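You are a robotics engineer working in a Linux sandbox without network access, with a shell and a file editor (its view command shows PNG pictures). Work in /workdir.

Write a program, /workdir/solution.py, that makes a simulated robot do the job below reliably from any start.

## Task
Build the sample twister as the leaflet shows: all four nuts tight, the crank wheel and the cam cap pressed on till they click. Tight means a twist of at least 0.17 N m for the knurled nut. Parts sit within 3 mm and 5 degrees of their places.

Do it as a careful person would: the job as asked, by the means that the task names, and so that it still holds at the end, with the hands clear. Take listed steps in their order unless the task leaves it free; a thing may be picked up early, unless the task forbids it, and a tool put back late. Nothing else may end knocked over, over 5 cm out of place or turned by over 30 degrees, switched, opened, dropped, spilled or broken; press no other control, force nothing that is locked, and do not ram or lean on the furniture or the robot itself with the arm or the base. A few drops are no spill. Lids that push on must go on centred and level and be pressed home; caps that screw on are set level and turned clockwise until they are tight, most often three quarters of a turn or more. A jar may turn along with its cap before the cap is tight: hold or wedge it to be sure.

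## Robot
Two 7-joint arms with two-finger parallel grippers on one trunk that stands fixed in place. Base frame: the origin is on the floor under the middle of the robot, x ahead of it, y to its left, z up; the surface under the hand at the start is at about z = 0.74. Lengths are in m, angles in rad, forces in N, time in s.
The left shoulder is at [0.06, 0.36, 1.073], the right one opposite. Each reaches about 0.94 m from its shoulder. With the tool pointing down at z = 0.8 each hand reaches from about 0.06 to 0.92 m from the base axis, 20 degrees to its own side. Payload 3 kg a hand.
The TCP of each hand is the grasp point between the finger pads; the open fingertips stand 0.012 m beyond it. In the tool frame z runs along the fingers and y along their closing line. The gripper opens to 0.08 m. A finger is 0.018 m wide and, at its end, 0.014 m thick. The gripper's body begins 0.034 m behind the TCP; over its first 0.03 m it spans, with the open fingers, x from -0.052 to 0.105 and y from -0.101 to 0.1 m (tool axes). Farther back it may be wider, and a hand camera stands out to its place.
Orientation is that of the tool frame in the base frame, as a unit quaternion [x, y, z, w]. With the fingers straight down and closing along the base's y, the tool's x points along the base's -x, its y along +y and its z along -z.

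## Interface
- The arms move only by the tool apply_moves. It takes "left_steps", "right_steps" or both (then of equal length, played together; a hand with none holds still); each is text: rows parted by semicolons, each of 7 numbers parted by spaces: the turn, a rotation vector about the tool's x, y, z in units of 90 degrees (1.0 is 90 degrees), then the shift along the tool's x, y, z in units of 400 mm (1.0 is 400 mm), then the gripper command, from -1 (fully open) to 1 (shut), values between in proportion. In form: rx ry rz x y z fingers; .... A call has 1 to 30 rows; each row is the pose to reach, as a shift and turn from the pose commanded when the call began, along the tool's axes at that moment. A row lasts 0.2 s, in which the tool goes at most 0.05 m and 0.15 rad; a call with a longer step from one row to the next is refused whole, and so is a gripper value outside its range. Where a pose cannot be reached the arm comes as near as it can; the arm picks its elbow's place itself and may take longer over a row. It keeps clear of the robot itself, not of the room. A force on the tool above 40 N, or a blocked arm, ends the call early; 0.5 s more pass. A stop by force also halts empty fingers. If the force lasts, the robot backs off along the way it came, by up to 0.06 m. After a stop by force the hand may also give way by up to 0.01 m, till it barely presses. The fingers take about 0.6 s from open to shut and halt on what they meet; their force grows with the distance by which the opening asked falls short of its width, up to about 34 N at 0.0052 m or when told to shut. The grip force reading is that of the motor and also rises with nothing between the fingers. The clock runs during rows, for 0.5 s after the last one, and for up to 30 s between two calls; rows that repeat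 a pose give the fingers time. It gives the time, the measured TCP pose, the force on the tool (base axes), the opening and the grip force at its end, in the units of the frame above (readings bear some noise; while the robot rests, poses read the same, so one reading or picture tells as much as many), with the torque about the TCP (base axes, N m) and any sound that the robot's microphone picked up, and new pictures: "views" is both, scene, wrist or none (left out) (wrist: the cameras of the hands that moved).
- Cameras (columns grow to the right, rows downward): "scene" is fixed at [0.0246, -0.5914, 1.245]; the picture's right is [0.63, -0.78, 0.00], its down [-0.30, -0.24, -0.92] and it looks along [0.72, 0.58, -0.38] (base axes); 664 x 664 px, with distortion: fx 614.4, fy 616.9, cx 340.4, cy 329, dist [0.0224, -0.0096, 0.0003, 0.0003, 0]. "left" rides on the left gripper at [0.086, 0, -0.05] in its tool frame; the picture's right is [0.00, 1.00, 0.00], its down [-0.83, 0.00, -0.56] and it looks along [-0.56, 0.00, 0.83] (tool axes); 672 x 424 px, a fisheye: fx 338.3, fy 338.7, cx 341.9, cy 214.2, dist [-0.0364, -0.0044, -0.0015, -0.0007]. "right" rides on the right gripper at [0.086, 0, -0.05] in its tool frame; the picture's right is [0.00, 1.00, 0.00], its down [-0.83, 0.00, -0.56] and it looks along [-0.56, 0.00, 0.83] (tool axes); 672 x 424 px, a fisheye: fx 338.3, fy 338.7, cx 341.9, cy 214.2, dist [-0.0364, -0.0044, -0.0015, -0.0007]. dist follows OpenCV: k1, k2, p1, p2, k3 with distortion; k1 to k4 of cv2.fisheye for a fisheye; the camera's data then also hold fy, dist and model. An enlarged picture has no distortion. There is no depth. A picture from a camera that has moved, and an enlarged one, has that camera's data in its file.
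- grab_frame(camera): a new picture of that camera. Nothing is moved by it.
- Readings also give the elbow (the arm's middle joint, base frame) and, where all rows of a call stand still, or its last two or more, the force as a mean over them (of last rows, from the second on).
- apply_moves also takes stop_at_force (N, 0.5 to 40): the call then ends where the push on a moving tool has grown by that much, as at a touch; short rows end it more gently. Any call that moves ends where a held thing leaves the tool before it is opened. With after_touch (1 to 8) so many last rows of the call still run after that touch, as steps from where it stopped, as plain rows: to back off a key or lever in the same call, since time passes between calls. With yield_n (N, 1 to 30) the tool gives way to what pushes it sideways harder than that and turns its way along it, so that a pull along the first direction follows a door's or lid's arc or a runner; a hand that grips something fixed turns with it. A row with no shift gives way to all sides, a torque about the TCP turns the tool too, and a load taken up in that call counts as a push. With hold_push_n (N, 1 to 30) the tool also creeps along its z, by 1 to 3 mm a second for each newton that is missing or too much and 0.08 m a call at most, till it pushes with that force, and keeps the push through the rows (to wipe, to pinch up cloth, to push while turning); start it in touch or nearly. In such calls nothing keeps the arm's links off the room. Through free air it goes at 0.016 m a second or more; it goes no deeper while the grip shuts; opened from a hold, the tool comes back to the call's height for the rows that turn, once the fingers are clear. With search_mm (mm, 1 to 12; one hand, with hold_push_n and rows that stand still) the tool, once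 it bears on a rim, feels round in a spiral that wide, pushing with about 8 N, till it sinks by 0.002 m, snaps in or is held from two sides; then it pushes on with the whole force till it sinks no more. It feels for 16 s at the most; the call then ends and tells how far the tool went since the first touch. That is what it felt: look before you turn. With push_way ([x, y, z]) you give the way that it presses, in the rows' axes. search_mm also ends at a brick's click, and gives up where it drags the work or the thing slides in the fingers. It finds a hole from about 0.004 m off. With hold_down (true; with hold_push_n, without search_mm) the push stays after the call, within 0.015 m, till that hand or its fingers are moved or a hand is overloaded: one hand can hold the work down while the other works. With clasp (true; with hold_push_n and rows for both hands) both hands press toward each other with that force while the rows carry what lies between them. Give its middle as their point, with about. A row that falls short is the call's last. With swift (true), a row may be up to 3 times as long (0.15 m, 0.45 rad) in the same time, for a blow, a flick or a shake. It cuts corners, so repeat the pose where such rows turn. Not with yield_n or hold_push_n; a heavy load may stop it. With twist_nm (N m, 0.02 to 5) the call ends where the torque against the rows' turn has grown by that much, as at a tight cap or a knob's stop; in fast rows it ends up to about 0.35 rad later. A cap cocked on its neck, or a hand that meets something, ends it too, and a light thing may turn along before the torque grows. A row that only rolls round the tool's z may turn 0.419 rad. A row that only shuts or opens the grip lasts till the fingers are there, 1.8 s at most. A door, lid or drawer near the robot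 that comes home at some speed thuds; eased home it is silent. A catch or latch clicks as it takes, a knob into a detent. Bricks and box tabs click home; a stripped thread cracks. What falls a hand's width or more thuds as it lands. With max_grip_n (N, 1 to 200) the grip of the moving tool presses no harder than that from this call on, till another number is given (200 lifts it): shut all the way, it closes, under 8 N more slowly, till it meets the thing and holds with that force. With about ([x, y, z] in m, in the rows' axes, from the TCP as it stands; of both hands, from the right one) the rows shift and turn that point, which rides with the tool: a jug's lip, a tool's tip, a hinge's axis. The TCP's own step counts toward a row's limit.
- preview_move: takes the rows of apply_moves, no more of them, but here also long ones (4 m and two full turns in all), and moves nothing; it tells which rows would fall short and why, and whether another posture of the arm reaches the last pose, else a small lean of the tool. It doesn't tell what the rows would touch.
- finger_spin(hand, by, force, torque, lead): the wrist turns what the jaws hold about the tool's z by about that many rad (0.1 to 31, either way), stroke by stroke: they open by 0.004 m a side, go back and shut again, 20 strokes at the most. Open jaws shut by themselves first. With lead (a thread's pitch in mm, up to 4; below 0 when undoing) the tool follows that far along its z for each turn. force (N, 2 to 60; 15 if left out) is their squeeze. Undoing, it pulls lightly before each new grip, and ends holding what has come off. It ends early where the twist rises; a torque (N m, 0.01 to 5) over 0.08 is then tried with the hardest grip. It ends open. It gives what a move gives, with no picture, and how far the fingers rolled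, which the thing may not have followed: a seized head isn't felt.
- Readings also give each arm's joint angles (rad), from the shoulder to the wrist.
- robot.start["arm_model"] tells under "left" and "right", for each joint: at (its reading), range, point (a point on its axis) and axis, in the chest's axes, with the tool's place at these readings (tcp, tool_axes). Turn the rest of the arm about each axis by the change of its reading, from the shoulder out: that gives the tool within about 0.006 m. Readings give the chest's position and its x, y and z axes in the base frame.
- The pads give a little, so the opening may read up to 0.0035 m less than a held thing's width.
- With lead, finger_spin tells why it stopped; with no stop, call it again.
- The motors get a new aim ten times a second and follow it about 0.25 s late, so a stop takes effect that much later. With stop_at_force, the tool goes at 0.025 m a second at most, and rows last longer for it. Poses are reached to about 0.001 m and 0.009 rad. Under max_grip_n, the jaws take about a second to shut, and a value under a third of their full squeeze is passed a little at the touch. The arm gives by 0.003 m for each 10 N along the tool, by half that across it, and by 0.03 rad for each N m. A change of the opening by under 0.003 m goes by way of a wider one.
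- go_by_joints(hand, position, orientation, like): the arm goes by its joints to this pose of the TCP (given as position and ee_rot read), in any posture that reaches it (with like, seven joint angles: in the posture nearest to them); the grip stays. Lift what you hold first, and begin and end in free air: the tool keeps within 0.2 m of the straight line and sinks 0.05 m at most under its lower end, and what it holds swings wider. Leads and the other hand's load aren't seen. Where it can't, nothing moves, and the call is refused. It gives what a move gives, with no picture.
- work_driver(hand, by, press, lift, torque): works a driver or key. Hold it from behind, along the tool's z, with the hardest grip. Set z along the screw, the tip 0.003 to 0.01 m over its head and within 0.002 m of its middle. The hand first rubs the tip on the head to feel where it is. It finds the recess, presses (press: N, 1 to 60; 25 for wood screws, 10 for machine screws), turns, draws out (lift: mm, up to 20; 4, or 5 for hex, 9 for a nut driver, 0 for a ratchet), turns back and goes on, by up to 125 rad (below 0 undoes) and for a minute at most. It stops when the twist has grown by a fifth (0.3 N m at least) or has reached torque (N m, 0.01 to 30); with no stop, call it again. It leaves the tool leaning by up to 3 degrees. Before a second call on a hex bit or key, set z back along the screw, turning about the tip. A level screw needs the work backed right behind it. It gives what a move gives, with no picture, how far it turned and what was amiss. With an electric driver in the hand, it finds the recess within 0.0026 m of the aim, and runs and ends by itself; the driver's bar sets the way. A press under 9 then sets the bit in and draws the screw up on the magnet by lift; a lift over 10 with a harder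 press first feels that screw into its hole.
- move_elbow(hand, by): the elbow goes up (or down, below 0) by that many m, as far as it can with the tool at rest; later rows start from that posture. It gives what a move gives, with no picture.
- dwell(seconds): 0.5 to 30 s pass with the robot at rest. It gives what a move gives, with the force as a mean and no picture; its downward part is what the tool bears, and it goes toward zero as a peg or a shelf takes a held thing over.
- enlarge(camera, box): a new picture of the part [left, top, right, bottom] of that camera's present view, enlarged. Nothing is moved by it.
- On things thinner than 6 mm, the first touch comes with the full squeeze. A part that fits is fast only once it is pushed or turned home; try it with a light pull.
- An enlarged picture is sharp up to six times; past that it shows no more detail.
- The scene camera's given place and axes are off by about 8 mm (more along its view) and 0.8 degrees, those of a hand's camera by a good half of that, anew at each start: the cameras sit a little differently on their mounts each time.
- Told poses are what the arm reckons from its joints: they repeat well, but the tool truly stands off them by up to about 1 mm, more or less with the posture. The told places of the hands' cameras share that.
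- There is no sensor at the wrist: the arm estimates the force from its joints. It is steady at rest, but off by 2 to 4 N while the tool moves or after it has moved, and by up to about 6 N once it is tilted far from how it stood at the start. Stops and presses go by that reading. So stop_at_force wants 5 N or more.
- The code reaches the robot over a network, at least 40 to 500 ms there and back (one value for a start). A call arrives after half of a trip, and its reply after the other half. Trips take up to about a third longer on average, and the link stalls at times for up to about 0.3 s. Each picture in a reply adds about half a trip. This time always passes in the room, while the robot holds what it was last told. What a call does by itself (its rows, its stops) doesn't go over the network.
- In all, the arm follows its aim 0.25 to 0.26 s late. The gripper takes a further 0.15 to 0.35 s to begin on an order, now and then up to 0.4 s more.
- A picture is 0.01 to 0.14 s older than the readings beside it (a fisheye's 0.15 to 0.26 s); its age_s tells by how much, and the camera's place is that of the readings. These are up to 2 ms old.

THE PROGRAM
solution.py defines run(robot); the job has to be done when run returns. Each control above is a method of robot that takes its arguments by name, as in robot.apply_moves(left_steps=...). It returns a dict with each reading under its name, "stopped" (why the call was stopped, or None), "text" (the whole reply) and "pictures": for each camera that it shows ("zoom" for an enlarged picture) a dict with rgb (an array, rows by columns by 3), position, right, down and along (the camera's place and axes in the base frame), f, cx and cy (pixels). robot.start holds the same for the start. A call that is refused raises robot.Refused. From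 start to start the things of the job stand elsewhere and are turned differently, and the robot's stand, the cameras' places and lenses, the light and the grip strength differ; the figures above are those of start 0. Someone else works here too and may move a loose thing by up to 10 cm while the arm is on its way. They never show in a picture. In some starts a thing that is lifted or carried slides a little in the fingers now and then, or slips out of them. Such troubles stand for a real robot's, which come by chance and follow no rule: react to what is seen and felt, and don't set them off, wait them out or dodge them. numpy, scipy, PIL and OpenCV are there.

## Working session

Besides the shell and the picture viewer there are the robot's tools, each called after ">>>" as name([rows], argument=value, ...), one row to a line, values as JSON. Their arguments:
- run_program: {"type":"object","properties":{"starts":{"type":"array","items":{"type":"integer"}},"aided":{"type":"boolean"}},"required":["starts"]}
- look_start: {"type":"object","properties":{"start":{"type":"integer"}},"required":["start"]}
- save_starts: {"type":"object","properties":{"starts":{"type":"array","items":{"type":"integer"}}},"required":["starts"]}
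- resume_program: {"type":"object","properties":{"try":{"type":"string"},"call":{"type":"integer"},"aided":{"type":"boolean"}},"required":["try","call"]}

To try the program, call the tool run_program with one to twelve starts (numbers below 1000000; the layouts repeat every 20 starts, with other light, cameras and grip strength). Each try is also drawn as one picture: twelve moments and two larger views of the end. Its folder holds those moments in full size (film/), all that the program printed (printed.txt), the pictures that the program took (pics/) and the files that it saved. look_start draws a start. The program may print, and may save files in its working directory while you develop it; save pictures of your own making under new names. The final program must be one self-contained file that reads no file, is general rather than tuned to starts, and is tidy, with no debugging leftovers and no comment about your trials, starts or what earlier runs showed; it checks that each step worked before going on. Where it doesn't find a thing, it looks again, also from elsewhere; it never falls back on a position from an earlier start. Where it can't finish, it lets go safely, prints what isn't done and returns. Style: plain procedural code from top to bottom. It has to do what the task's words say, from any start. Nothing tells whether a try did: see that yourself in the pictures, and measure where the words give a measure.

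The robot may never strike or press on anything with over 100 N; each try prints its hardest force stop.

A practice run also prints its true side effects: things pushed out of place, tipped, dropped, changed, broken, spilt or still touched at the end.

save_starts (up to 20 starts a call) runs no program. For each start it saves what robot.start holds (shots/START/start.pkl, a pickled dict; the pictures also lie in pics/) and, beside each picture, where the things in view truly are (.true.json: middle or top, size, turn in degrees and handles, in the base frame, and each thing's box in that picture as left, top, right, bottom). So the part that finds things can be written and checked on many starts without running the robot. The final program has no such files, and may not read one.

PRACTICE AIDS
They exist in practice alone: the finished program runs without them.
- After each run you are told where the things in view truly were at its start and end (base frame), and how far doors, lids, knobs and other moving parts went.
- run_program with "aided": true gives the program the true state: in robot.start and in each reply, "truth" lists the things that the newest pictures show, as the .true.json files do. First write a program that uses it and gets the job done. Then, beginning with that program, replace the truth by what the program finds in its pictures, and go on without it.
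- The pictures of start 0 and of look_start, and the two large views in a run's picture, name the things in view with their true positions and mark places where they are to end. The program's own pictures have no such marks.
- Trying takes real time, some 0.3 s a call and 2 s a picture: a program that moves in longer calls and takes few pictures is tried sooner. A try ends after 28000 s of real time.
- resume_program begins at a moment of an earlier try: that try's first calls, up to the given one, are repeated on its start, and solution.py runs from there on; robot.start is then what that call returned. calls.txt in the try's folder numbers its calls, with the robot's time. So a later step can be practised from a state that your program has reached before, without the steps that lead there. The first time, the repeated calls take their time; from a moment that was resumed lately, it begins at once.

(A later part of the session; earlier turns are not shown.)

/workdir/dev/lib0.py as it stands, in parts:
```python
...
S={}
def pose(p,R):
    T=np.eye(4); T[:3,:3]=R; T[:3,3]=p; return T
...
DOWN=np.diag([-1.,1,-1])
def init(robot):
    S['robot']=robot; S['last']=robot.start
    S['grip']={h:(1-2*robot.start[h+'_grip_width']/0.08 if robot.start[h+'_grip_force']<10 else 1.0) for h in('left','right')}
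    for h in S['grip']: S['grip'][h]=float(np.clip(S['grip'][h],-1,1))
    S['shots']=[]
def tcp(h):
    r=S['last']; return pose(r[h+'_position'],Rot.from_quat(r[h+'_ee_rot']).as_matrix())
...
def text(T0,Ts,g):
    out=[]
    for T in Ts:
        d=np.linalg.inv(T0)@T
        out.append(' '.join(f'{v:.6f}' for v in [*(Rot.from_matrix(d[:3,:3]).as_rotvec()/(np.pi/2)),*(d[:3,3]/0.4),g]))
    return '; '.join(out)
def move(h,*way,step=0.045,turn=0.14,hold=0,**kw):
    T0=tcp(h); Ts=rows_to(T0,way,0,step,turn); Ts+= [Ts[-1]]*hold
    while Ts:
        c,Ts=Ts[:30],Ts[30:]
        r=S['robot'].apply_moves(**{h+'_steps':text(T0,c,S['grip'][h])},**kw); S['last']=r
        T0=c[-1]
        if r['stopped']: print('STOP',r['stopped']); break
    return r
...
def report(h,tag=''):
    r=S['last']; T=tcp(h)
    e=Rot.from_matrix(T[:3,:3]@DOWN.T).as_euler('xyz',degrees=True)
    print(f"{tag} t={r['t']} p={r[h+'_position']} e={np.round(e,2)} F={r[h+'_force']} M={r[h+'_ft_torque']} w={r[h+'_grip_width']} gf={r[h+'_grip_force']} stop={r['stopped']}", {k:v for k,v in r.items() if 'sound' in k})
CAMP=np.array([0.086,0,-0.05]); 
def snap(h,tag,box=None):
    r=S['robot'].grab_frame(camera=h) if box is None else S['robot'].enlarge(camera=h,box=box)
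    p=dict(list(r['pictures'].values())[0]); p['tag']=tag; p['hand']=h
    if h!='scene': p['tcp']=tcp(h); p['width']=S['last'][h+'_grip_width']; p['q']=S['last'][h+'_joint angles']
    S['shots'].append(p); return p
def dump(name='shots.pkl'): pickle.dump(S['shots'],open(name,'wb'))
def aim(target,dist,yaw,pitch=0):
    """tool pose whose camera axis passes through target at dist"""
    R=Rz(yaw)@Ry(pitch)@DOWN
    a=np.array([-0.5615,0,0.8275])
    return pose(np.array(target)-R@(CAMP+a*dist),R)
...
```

View /workdir/pics/a.png

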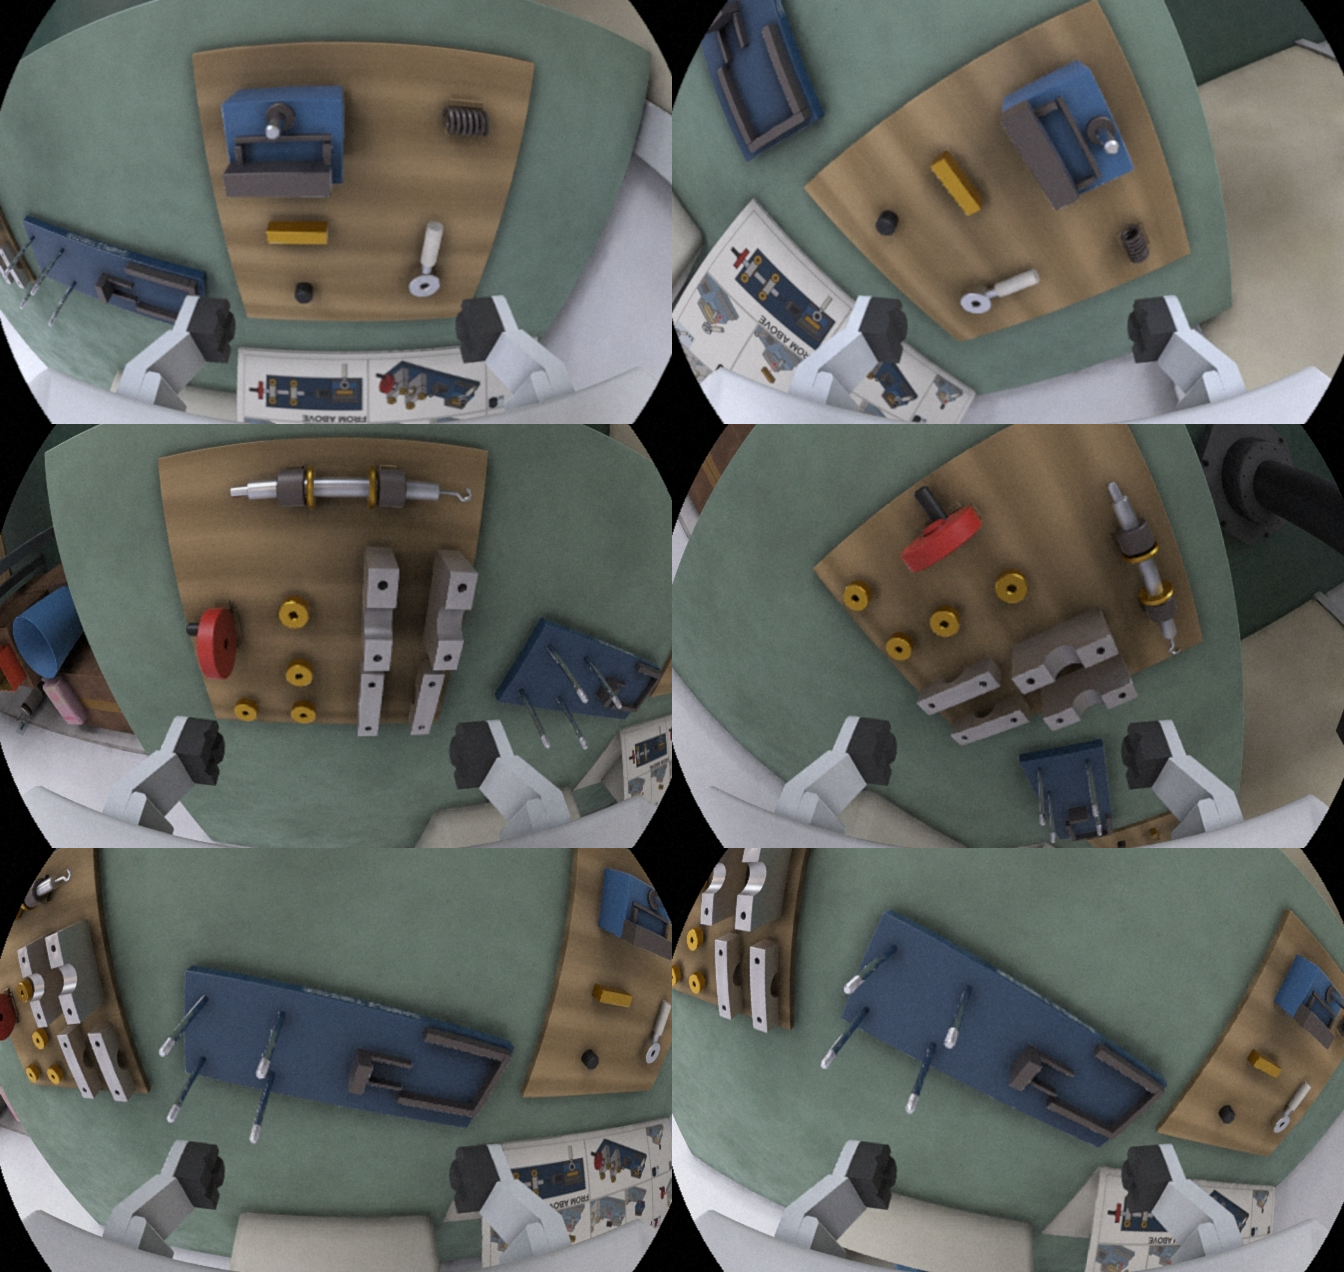

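```bash
cd /workdir/dev; cat >> lib0.py <<'E'
def fish(h,X):
    p=S['robot'].start['pictures'].get(h) if S['robot'].start.get('pictures') else None
    T=tcp(h); x=np.linalg.inv(T)[:3]@np.c_[np.atleast_2d(X),np.ones(len(np.atleast_2d(X)))].T
    x=x.T-CAMP
    c=np.c_[x[:,1],x@[-0.8275,0,-0.5615],x@[-0.5615,0,0.8275]]
    r=np.hypot(c[:,0],c[:,1])+1e-12; th=np.arctan2(r,c[:,2]); d=th*(1-0.0364*th**2-0.0044*th**4)
    return np.c_[341.9+338.3*d*c[:,0]/r,214.2+338.7*d*c[:,1]/r],np.linalg.norm(c,axis=1)
def zoom(h,tag,X,rad):
    uv,d=fish(h,X); k=338*rad/d[0]; u,v=uv[0]
    box=[int(max(0,u-k)),int(max(0,v-k)),int(min(672,u+k)),int(min(424,v+k))]
    return snap(h,tag,box)
def mv(h,T,**kw):
    r=move(h,T,**kw); e=np.linalg.norm(tcp(h)[:3,3]-T[:3,3])
    if e>0.004: print('SHORT',round(e,4),r['text'][-400:])
    return r
E
cat > exp.py <<'E'
def run(robot):
    init(robot)
    mv('left',aim([0.96,0.33,0.85],0.25,0,-30))
    for y in (0.25,0.33,0.41):
        zoom('left','leaflet',[0.92,y,0.79],0.06)
    L={'slide':([0.656,0.31,0.781],0.058),'spring':([0.647,0.435,0.759],0.03),'jaw':([0.746,0.31,0.757],0.035),'lever':([0.781,0.425,0.756],0.05),'cap':([0.821,0.31,0.757],0.025)}
    for yaw,pitch,d in ((0,0,0.26),(70,0,0.26),(-70,0,0.26),(0,25,0.24),(0,-25,0.3),(-140,0,0.26)):
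        mv('left',aim([0.72,0.35,0.76],d,yaw,pitch)); report('left')
        for k,(X,r) in L.items(): zoom('left',k,X,r)
    mv('left',aim([0.72,0.35,0.76],0.3,-40,0))
    c=np.array([0.826,0.053,0.76]); ax=np.array([np.cos(np.radians(-104)),np.sin(np.radians(-104)),0])
    for yaw,pitch,d in ((-70,-10,0.27),(-14,-10,0.3),(-14,-30,0.3)):
        mv('left',aim(c-ax*0.06,d,yaw,pitch)); report('left')
        zoom('left','bedL',c-ax*0.075,0.085); zoom('left','bedM',c-ax*0.03,0.04); zoom('left','bed',c,0.16)
    mv('left',pose([0.55,0.4,1.05],DOWN))
    Rr={'block':([0.721,-0.242,0.771],0.055),'cover':([0.828,-0.242,0.76],0.052),'shaft':([0.631,-0.262,0.764],0.092),'nut':([0.731,-0.307,0.757],0.025),'wheel':([0.749,-0.385,0.778],0.045)}
    for yaw,pitch,d in ((0,0,0.28),(70,0,0.28),(-70,0,0.28),(0,25,0.26),(-70,-20,0.3),(70,-20,0.3)):
        mv('right',aim([0.72,-0.29,0.76],d,yaw,pitch)); report('right')
        for k,(X,r) in Rr.items(): zoom('right',k,X,r)
    for yaw,pitch,d in ((50,-10,0.3),(-14,-10,0.3),(10,-30,0.3)):
        mv('right',aim(c+ax*0.06,d,yaw,pitch)); report('right')
        zoom('right','bedR',c+ax*0.085+[0,0,0.03],0.085); zoom('right','bedL',c-ax*0.075,0.085); zoom('right','bed',c,0.16)
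    dump()
E
cat lib0.py exp.py > ../solution.py
```

```text
(no output)
```

>>> run_program(starts=[0])

```text
start 0: the program ran to its end; ended at 95 s after 102 calls; force stops 0; side effects: none; picture: runs/004_start0/film.png
truly, at the start (base frame, m): twister bed middle [0.826, 0.053, 0.788], turned -104.0 degrees; bearing block middle [0.721, -0.187, 0.771], turned -90.0 degrees; bearing cover middle [0.828, -0.187, 0.76], turned -90.0 degrees; bearing block middle [0.721, -0.242, 0.771], turned -90.0 degrees; bearing cover middle [0.828, -0.242, 0.76], turned -90.0 degrees; twister shaft middle [0.631, -0.262, 0.764], turned 0.0 degrees; tailstock slide middle [0.656, 0.31, 0.781], turned -90.0 degrees; tailstock spring middle [0.647, 0.435, 0.759], turned 180.0 degrees; brass jaw middle [0.746, 0.31, 0.757], turned -90.0 degrees; cam lever middle [0.781, 0.425, 0.756], turned -90.0 degrees; knurled nut middle [0.846, -0.307, 0.757], turned -90.0 degrees; knurled nut middle [0.794, -0.307, 0.757], turned -90.0 degrees; knurled nut middle [0.846, -0.367, 0.757], turned -90.0 degrees; knurled nut middle [0.731, -0.307, 0.757], turned -90.0 degrees; red crank wheel middle [0.749, -0.385, 0.778], turned 180.0 degrees; black cam cap middle [0.821, 0.31, 0.757], turned -90.0 degrees
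truly, at the end (base frame, m): twister bed middle [0.826, 0.053, 0.788], turned -104.0 degrees; bearing block middle [0.721, -0.187, 0.771], turned -90.0 degrees; bearing cover middle [0.828, -0.187, 0.76], turned -90.0 degrees; bearing block middle [0.721, -0.242, 0.771], turned -90.0 degrees; bearing cover middle [0.828, -0.242, 0.76], turned -90.0 degrees; twister shaft middle [0.631, -0.262, 0.764], turned 0.0 degrees; tailstock slide middle [0.656, 0.31, 0.781], turned -90.0 degrees; tailstock spring middle [0.647, 0.435, 0.759], turned 180.0 degrees; brass jaw middle [0.746, 0.31, 0.757], turned -90.0 degrees; cam lever middle [0.781, 0.425, 0.756], turned -90.0 degrees; knurled nut middle [0.846, -0.307, 0.757], turned -90.0 degrees; knurled nut middle [0.794, -0.307, 0.757], turned -90.0 degrees; knurled nut middle [0.846, -0.367, 0.757], turned -90.0 degrees; knurled nut middle [0.731, -0.307, 0.757], turned -90.0 degrees; red crank wheel middle [0.749, -0.385, 0.778], turned 180.0 degrees; black cam cap middle [0.821, 0.31, 0.757], turned -90.0 degrees
 t=5.2 p=[0.6606, 0.349, 0.9248] e=[-0.11 -0.46  0.  ] F=[0.1, -0.2, -0.6] M=[0.03, -0.12, 0.04] w=0.0799 gf=0.1 stop=None {}
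 t=9.9 p=[0.7, 0.2934, 0.9248] e=[ 0.19 -0.13 70.21] F=[0.0, -0.4, -0.8] M=[-0.03, 0.22, -0.1] w=0.0799 gf=0.1 stop=None {}
 t=16.3 p=[0.6996, 0.4056, 0.9249] e=[  0.1   -0.35 -70.05] F=[-0.5, -0.6, 0.3] M=[0.06, -0.13, -0.01] w=0.0799 gf=0.0 stop=None {}
 t=21.3 p=[0.7383, 0.351, 0.915] e=[ 0.25 24.82  0.05] F=[-1.5, 0.3, -0.8] M=[-0.25, -0.13, 0.24] w=0.0799 gf=0.1 stop=None {}
 t=25.6 p=[0.5611, 0.3498, 0.9058] e=[ -0.25 -24.71   0.05] F=[0.4, 0.0, -0.1] M=[0.0, 0.07, 0.07] w=0.0799 gf=0.0 stop=None {}
 t=32.1 p=[0.7666, 0.3889, 0.9253] e=[-1.1000e-01  4.0000e-02 -1.4012e+02] F=[-0.3, -0.1, 0.6] M=[0.08, -0.02, -0.11] w=0.0799 gf=0.0 stop=None {}
 t=39.5 p=[0.8069, 0.2006, 0.9182] e=[ -0.36  -9.65 -70.28] F=[-0.7, 1.6, -1.1] M=[-0.22, -0.18, -0.13] w=0.0799 gf=0.0 stop=None {}
 t=43.2 p=[0.7283, 0.1396, 0.9405] e=[ -0.19 -10.08 -13.59] F=[-0.3, 0.4, 1.1] M=[0.02, 0.06, -0.17] w=0.0799 gf=0.1 stop=None {}
 t=45.9 p=[0.6751, 0.1512, 0.8914] e=[ 2.000e-02 -3.040e+01 -1.453e+01] F=[0.3, 0.4, 0.4] M=[0.15, 0.04, 0.05] w=0.0799 gf=0.1 stop=None {}
 t=52.3 p=[0.6481, -0.2894, 0.9422] e=[0. 0. 0.] F=[1.2, -0.7, 3.1] M=[0.04, 0.14, -0.14] w=0.0799 gf=0.1 stop=None {}
 t=57.1 p=[0.6958, -0.357, 0.9418] e=[1.60e-01 3.00e-02 6.98e+01] F=[-1.1, 0.6, 1.8] M=[-0.31, -0.04, -0.12] w=0.0799 gf=0.0 stop=None {}
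 t=64.3 p=[0.6956, -0.2234, 0.9415] e=[ -0.07   0.09 -69.64] F=[-0.8, 0.8, 2.6] M=[-0.2, 0.02, 0.08] w=0.0799 gf=0.0 stop=None {}
 t=69.9 p=[0.7352, -0.29, 0.9346] e=[-0.08 24.6  -0.37] F=[-0.3, 0.6, 3.6] M=[-0.17, -0.31, -0.05] w=0.0799 gf=0.1 stop=None {}
 t=75.7 p=[0.6694, -0.1538, 0.9181] e=[ 7.000e-02 -1.978e+01 -7.001e+01] F=[0.7, -0.5, 0.3] M=[-0.03, 0.13, 0.1] w=0.0799 gf=0.1 stop=None {}
 t=82.2 p=[0.6711, -0.4269, 0.9199] e=[ -0.08 -19.68  70.43] F=[-0.8, 1.0, 2.2] M=[-0.21, 0.1, -0.14] w=0.0799 gf=0.1 stop=None {}
 t=86.6 p=[0.739, -0.0947, 0.941] e=[-1.000e-02 -9.860e+00  4.963e+01] F=[-0.4, 0.4, 1.0] M=[-0.13, 0.08, -0.05] w=0.0799 gf=0.1 stop=None {}
 t=90.3 p=[0.6997, 0.0225, 0.9416] e=[  0.08 -10.04 -14.07] F=[0.1, 0.5, 0.7] M=[-0.12, 0.11, 0.1] w=0.0799 gf=0.1 stop=None {}
 t=93.2 p=[0.6429, -0.0344, 0.8905] e=[  0.24 -29.79  10.26] F=[1.0, 0.1, 3.9] M=[-0.09, 0.41, 0.05] w=0.0799 gf=0.0 stop=None {}
```

```bash
cd /workdir; cat > dev/sheet.py <<'E'
import sys,pickle
from PIL import Image,ImageDraw
def sheet(ims,out,cols=3,size=672,labels=None):
    rows=(len(ims)+cols-1)//cols
    hh=int(size*max(m.shape[0]/m.shape[1] for m in ims))
    W=Image.new('RGB',(cols*size,rows*hh))
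    for i,m in enumerate(ims):
        m=Image.fromarray(m); m=m.resize((size,int(size*m.size[1]/m.size[0])),Image.LANCZOS)
        if labels: ImageDraw.Draw(m).text((4,4),str(labels[i]),fill=(255,255,0))
        W.paste(m,((i%cols)*size,(i//cols)*hh))
    W.save(out)
if __name__=='__main__':
    S=pickle.load(open(sys.argv[1],'rb')); 
    sel=sys.argv[2].split(',')
    idx=[int(s) for s in sel] if sel[0].isdigit() else [i for i,s in enumerate(S) if s['tag'] in sel]
    sheet([S[i]['rgb'] for i in idx],'/workdir/pics/a.png',int(sys.argv[3]),int(sys.argv[4]),idx)
E
cut -c1-200 runs/004_start0/printed.txt; python3 dev/sheet.py runs/004_start0/shots.pkl leaflet 3 600
```

```text
 t=5.2 p=[0.6606, 0.349, 0.9248] e=[-0.11 -0.46  0.  ] F=[0.1, -0.2, -0.6] M=[0.03, -0.12, 0.04] w=0.0799 gf=0.1 stop=None {}
 t=9.9 p=[0.7, 0.2934, 0.9248] e=[ 0.19 -0.13 70.21] F=[0.0, -0.4, -0.8] M=[-0.03, 0.22, -0.1] w=0.0799 gf=0.1 stop=None {}
 t=16.3 p=[0.6996, 0.4056, 0.9249] e=[  0.1   -0.35 -70.05] F=[-0.5, -0.6, 0.3] M=[0.06, -0.13, -0.01] w=0.0799 gf=0.0 stop=None {}
 t=21.3 p=[0.7383, 0.351, 0.915] e=[ 0.25 24.82  0.05] F=[-1.5, 0.3, -0.8] M=[-0.25, -0.13, 0.24] w=0.0799 gf=0.1 stop=None {}
 t=25.6 p=[0.5611, 0.3498, 0.9058] e=[ -0.25 -24.71   0.05] F=[0.4, 0.0, -0.1] M=[0.0, 0.07, 0.07] w=0.0799 gf=0.0 stop=None {}
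 t=32.1 p=[0.7666, 0.3889, 0.9253] e=[-1.1000e-01  4.0000e-02 -1.4012e+02] F=[-0.3, -0.1, 0.6] M=[0.08, -0.02, -0.11] w=0.0799 gf=0.0 stop=None {}
 t=39.5 p=[0.8069, 0.2006, 0.9182] e=[ -0.36  -9.65 -70.28] F=[-0.7, 1.6, -1.1] M=[-0.22, -0.18, -0.13] w=0.0799 gf=0.0 stop=None {}
 t=43.2 p=[0.7283, 0.1396, 0.9405] e=[ -0.19 -10.08 -13.59] F=[-0.3, 0.4, 1.1] M=[0.02, 0.06, -0.17] w=0.0799 gf=0.1 stop=None {}
 t=45.9 p=[0.6751, 0.1512, 0.8914] e=[ 2.000e-02 -3.040e+01 -1.453e+01] F=[0.3, 0.4, 0.4] M=[0.15, 0.04, 0.05] w=0.0799 gf=0.1 stop=None {}
 t=52.3 p=[0.6481, -0.2894, 0.9422] e=[0. 0. 0.] F=[1.2, -0.7, 3.1] M=[0.04, 0.14, -0.14] w=0.0799 gf=0.1 stop=None {}
 t=57.1 p=[0.6958, -0.357, 0.9418] e=[1.60e-01 3.00e-02 6.98e+01] F=[-1.1, 0.6, 1.8] M=[-0.31, -0.04, -0.12] w=0.0799 gf=0.0 stop=None {}
 t=64.3 p=[0.6956, -0.2234, 0.9415] e=[ -0.07   0.09 -69.64] F=[-0.8, 0.8, 2.6] M=[-0.2, 0.02, 0.08] w=0.0799 gf=0.0 stop=None {}
 t=69.9 p=[0.7352, -0.29, 0.9346] e=[-0.08 24.6  -0.37] F=[-0.3, 0.6, 3.6] M=[-0.17, -0.31, -0.05] w=0.0799 gf=0.1 stop=None {}
 t=75.7 p=[0.6694, -0.1538, 0.9181] e=[ 7.000e-02 -1.978e+01 -7.001e+01] F=[0.7, -0.5, 0.3] M=[-0.03, 0.13, 0.1] w=0.0799 gf=0.1 stop=None {}
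 t=82.2 p=[0.6711, -0.4269, 0.9199] e=[ -0.08 -19.68  70.43] F=[-0.8, 1.0, 2.2] M=[-0.21, 0.1, -0.14] w=0.0799 gf=0.1 stop=None {}
 t=86.6 p=[0.739, -0.0947, 0.941] e=[-1.000e-02 -9.860e+00  4.963e+01] F=[-0.4, 0.4, 1.0] M=[-0.13, 0.08, -0.05] w=0.0799 gf=0.1 stop=None {}
 t=90.3 p=[0.6997, 0.0225, 0.9416] e=[  0.08 -10.04 -14.07] F=[0.1, 0.5, 0.7] M=[-0.12, 0.11, 0.1] w=0.0799 gf=0.1 stop=None {}
 t=93.2 p=[0.6429, -0.0344, 0.8905] e=[  0.24 -29.79  10.26] F=[1.0, 0.1, 3.9] M=[-0.09, 0.41, 0.05] w=0.0799 gf=0.0 stop=None {}
```

View /workdir/pics/a.png

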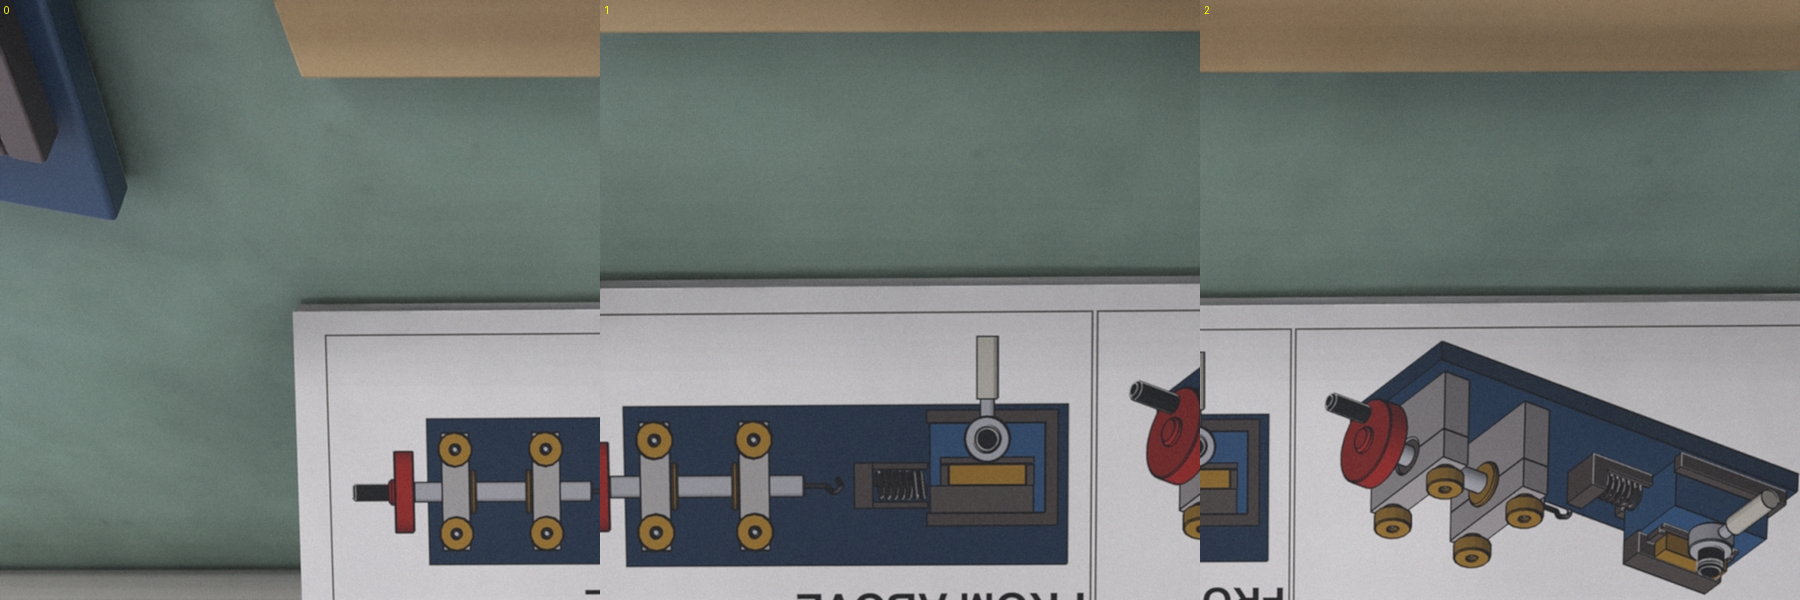

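```bash
cd /workdir; python3 - <<'E'
import pickle,numpy as np,cv2
S=pickle.load(open('runs/004_start0/shots.pkl','rb'))
a=S[1]['rgb'][::-1,::-1][0:320]
b=S[2]['rgb'][::-1,::-1][0:320]
cv2.imwrite('pics/b.png',cv2.resize(np.vstack([a,b]),None,fx=2,fy=2,interpolation=cv2.INTER_CUBIC)[...,::-1])
E
python3 dev/sheet.py runs/004_start0/shots.pkl slide 3 560
```

```text
(no output)
```

View /workdir/pics/b.png

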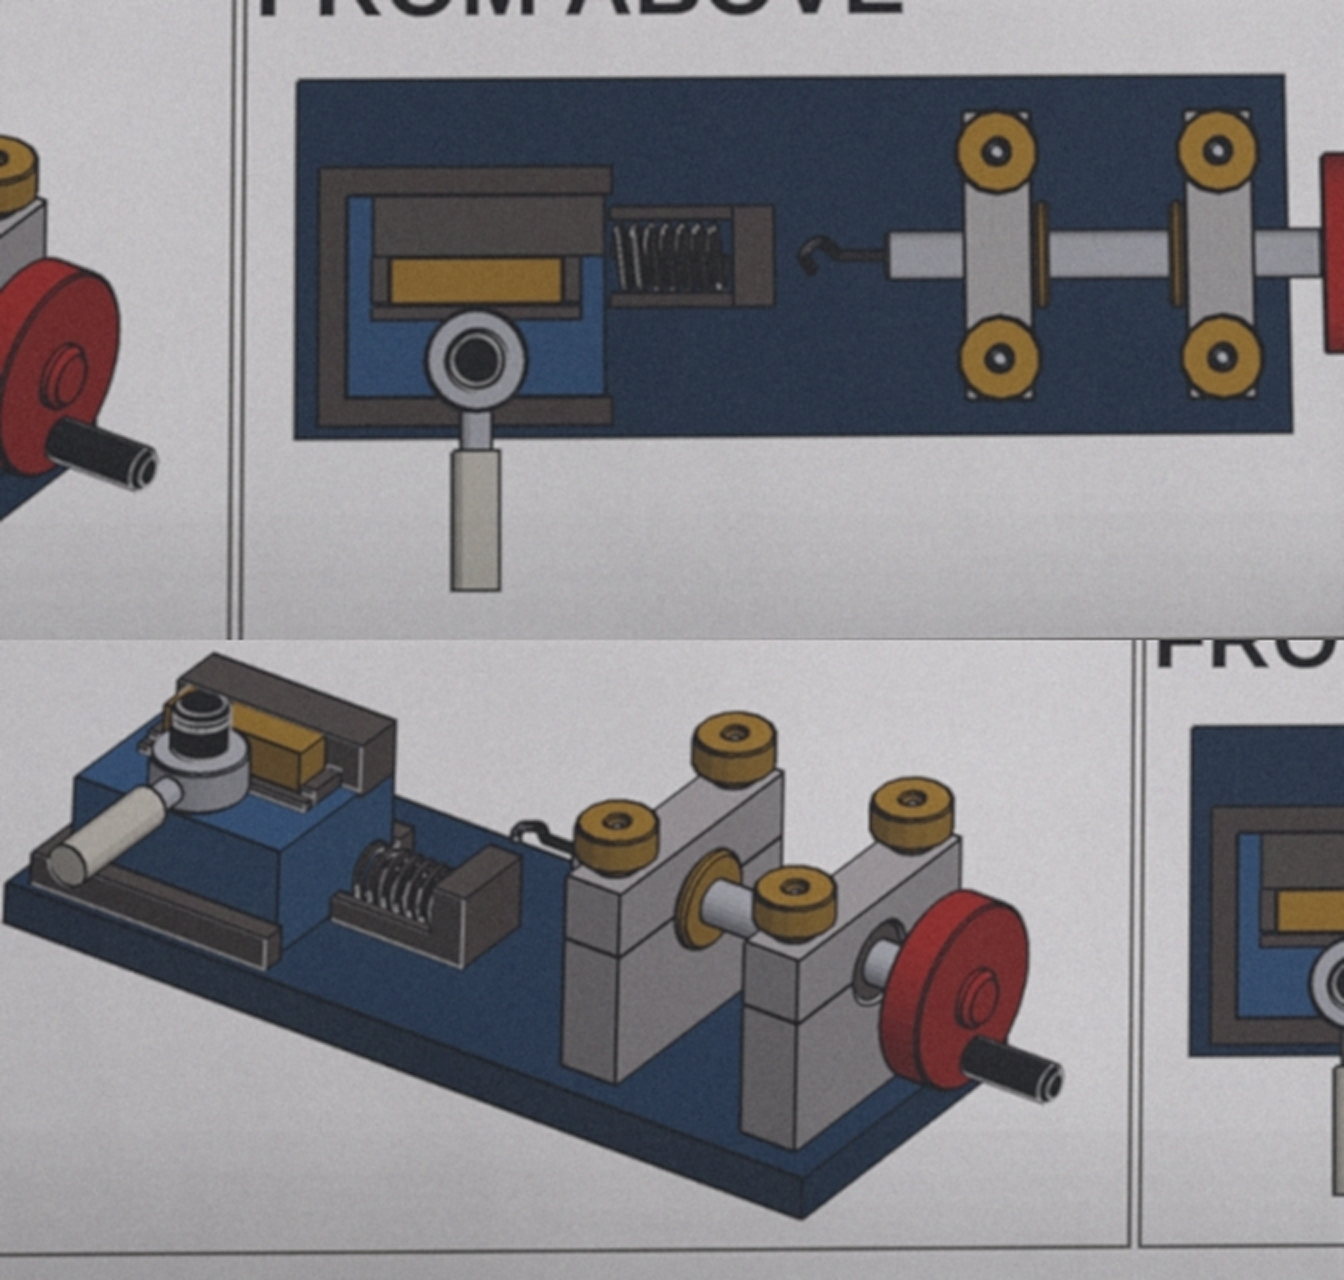

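View /workdir/pics/a.png

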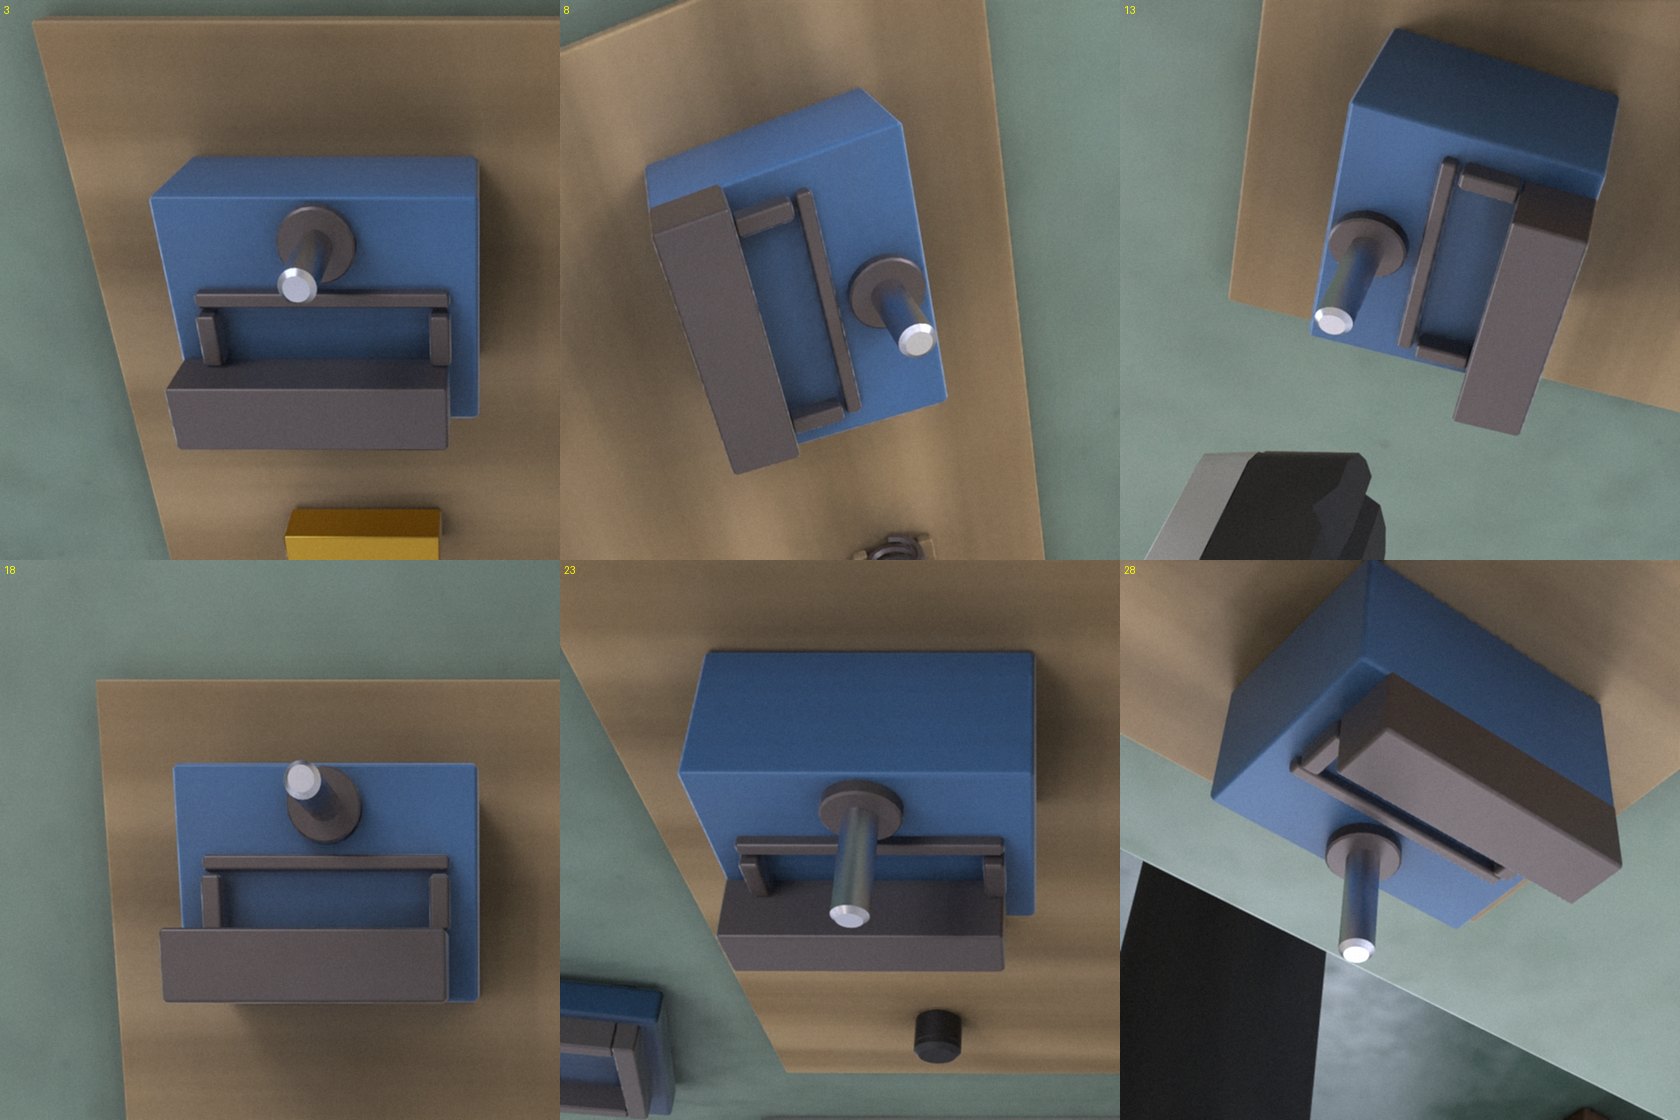

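```bash
cd /workdir; python3 dev/sheet.py runs/004_start0/shots.pkl spring,jaw,lever,cap 8 250; cp pics/a.png pics/b.png;  python3 dev/sheet.py runs/004_start0/shots.pkl block,cover,shaft,nut,wheel 5 330
```

```text
(no output)
```

View /workdir/pics/b.png

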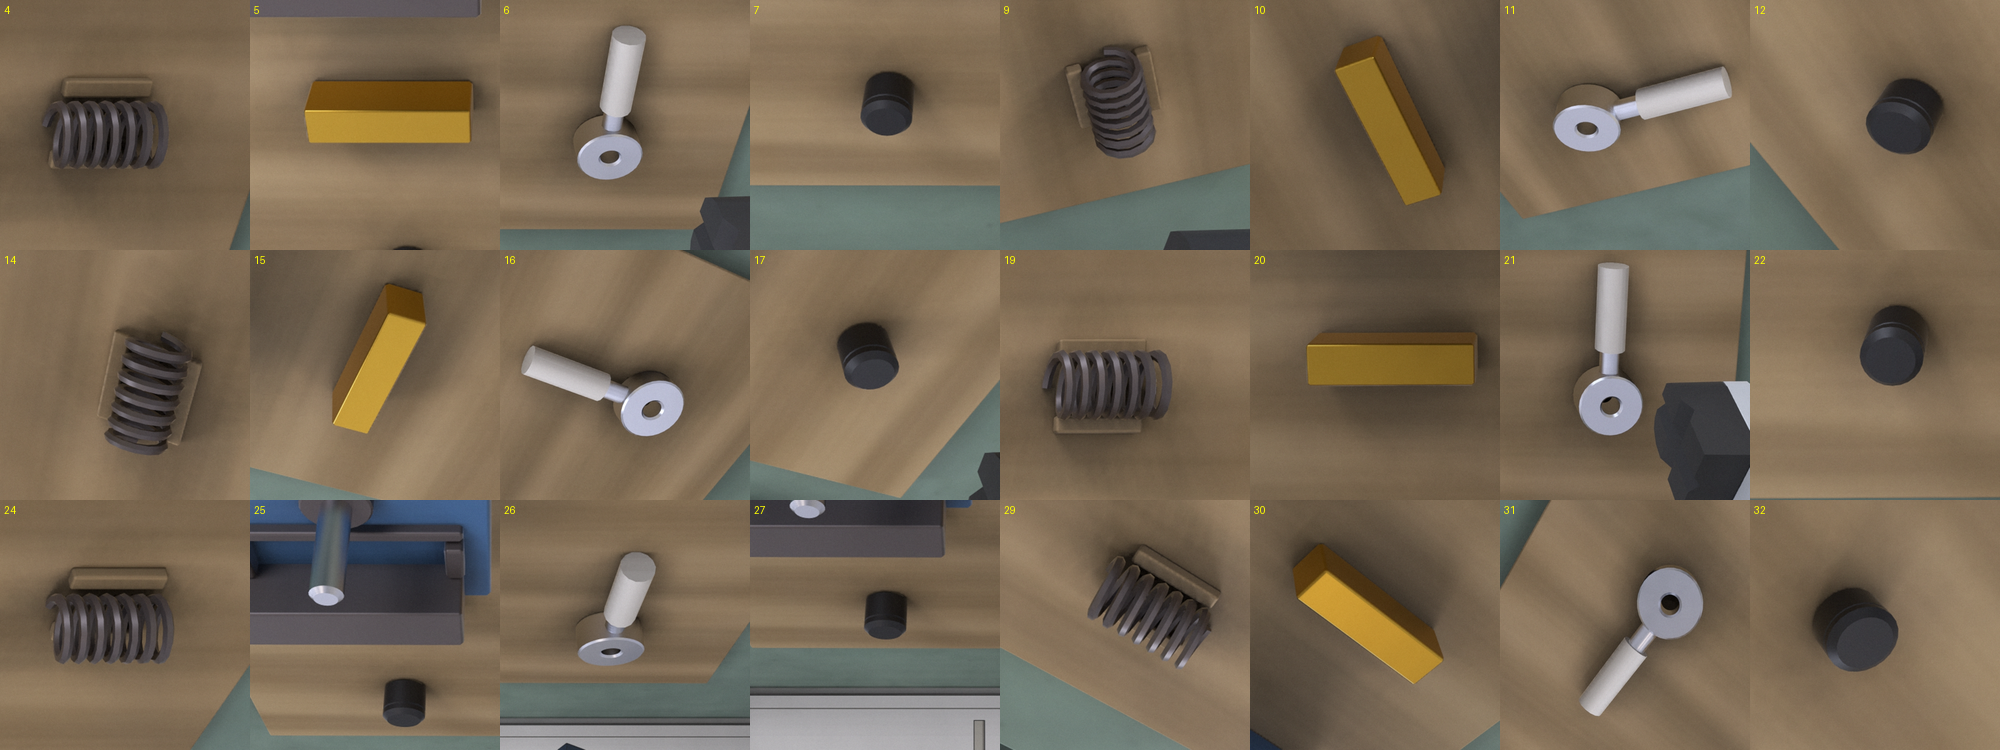

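View /workdir/pics/a.png

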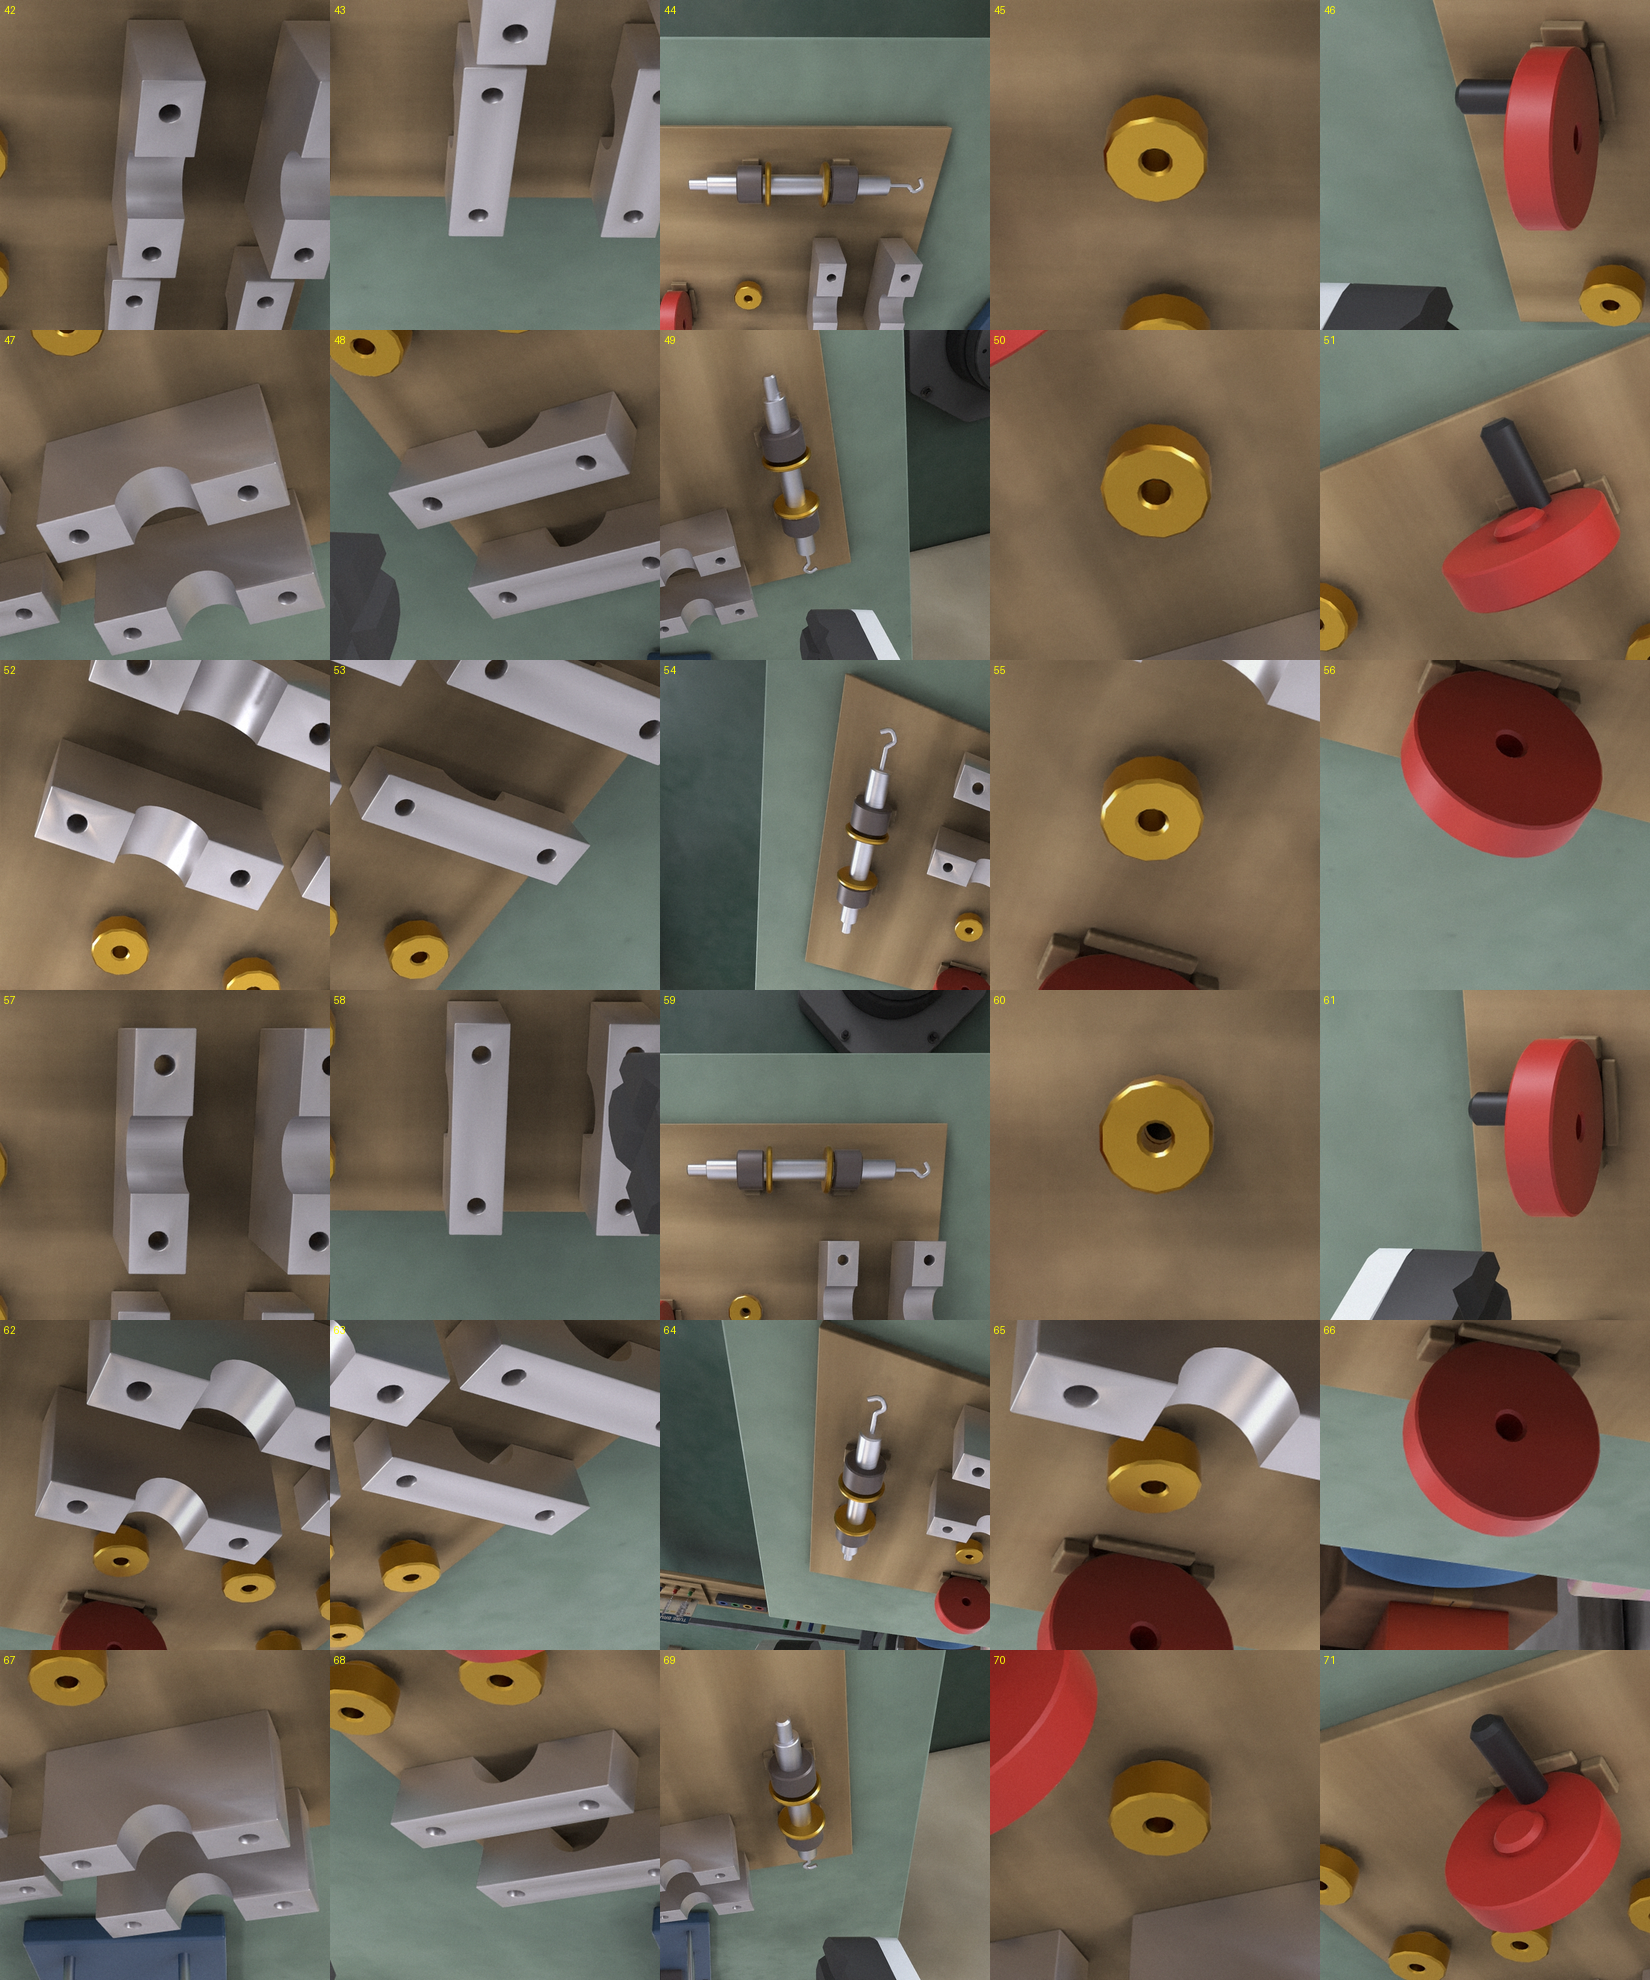

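```bash
cd /workdir; python3 dev/sheet.py runs/004_start0/shots.pkl 33,34,36,40,72,75 3 560
```

```text
(no output)
```

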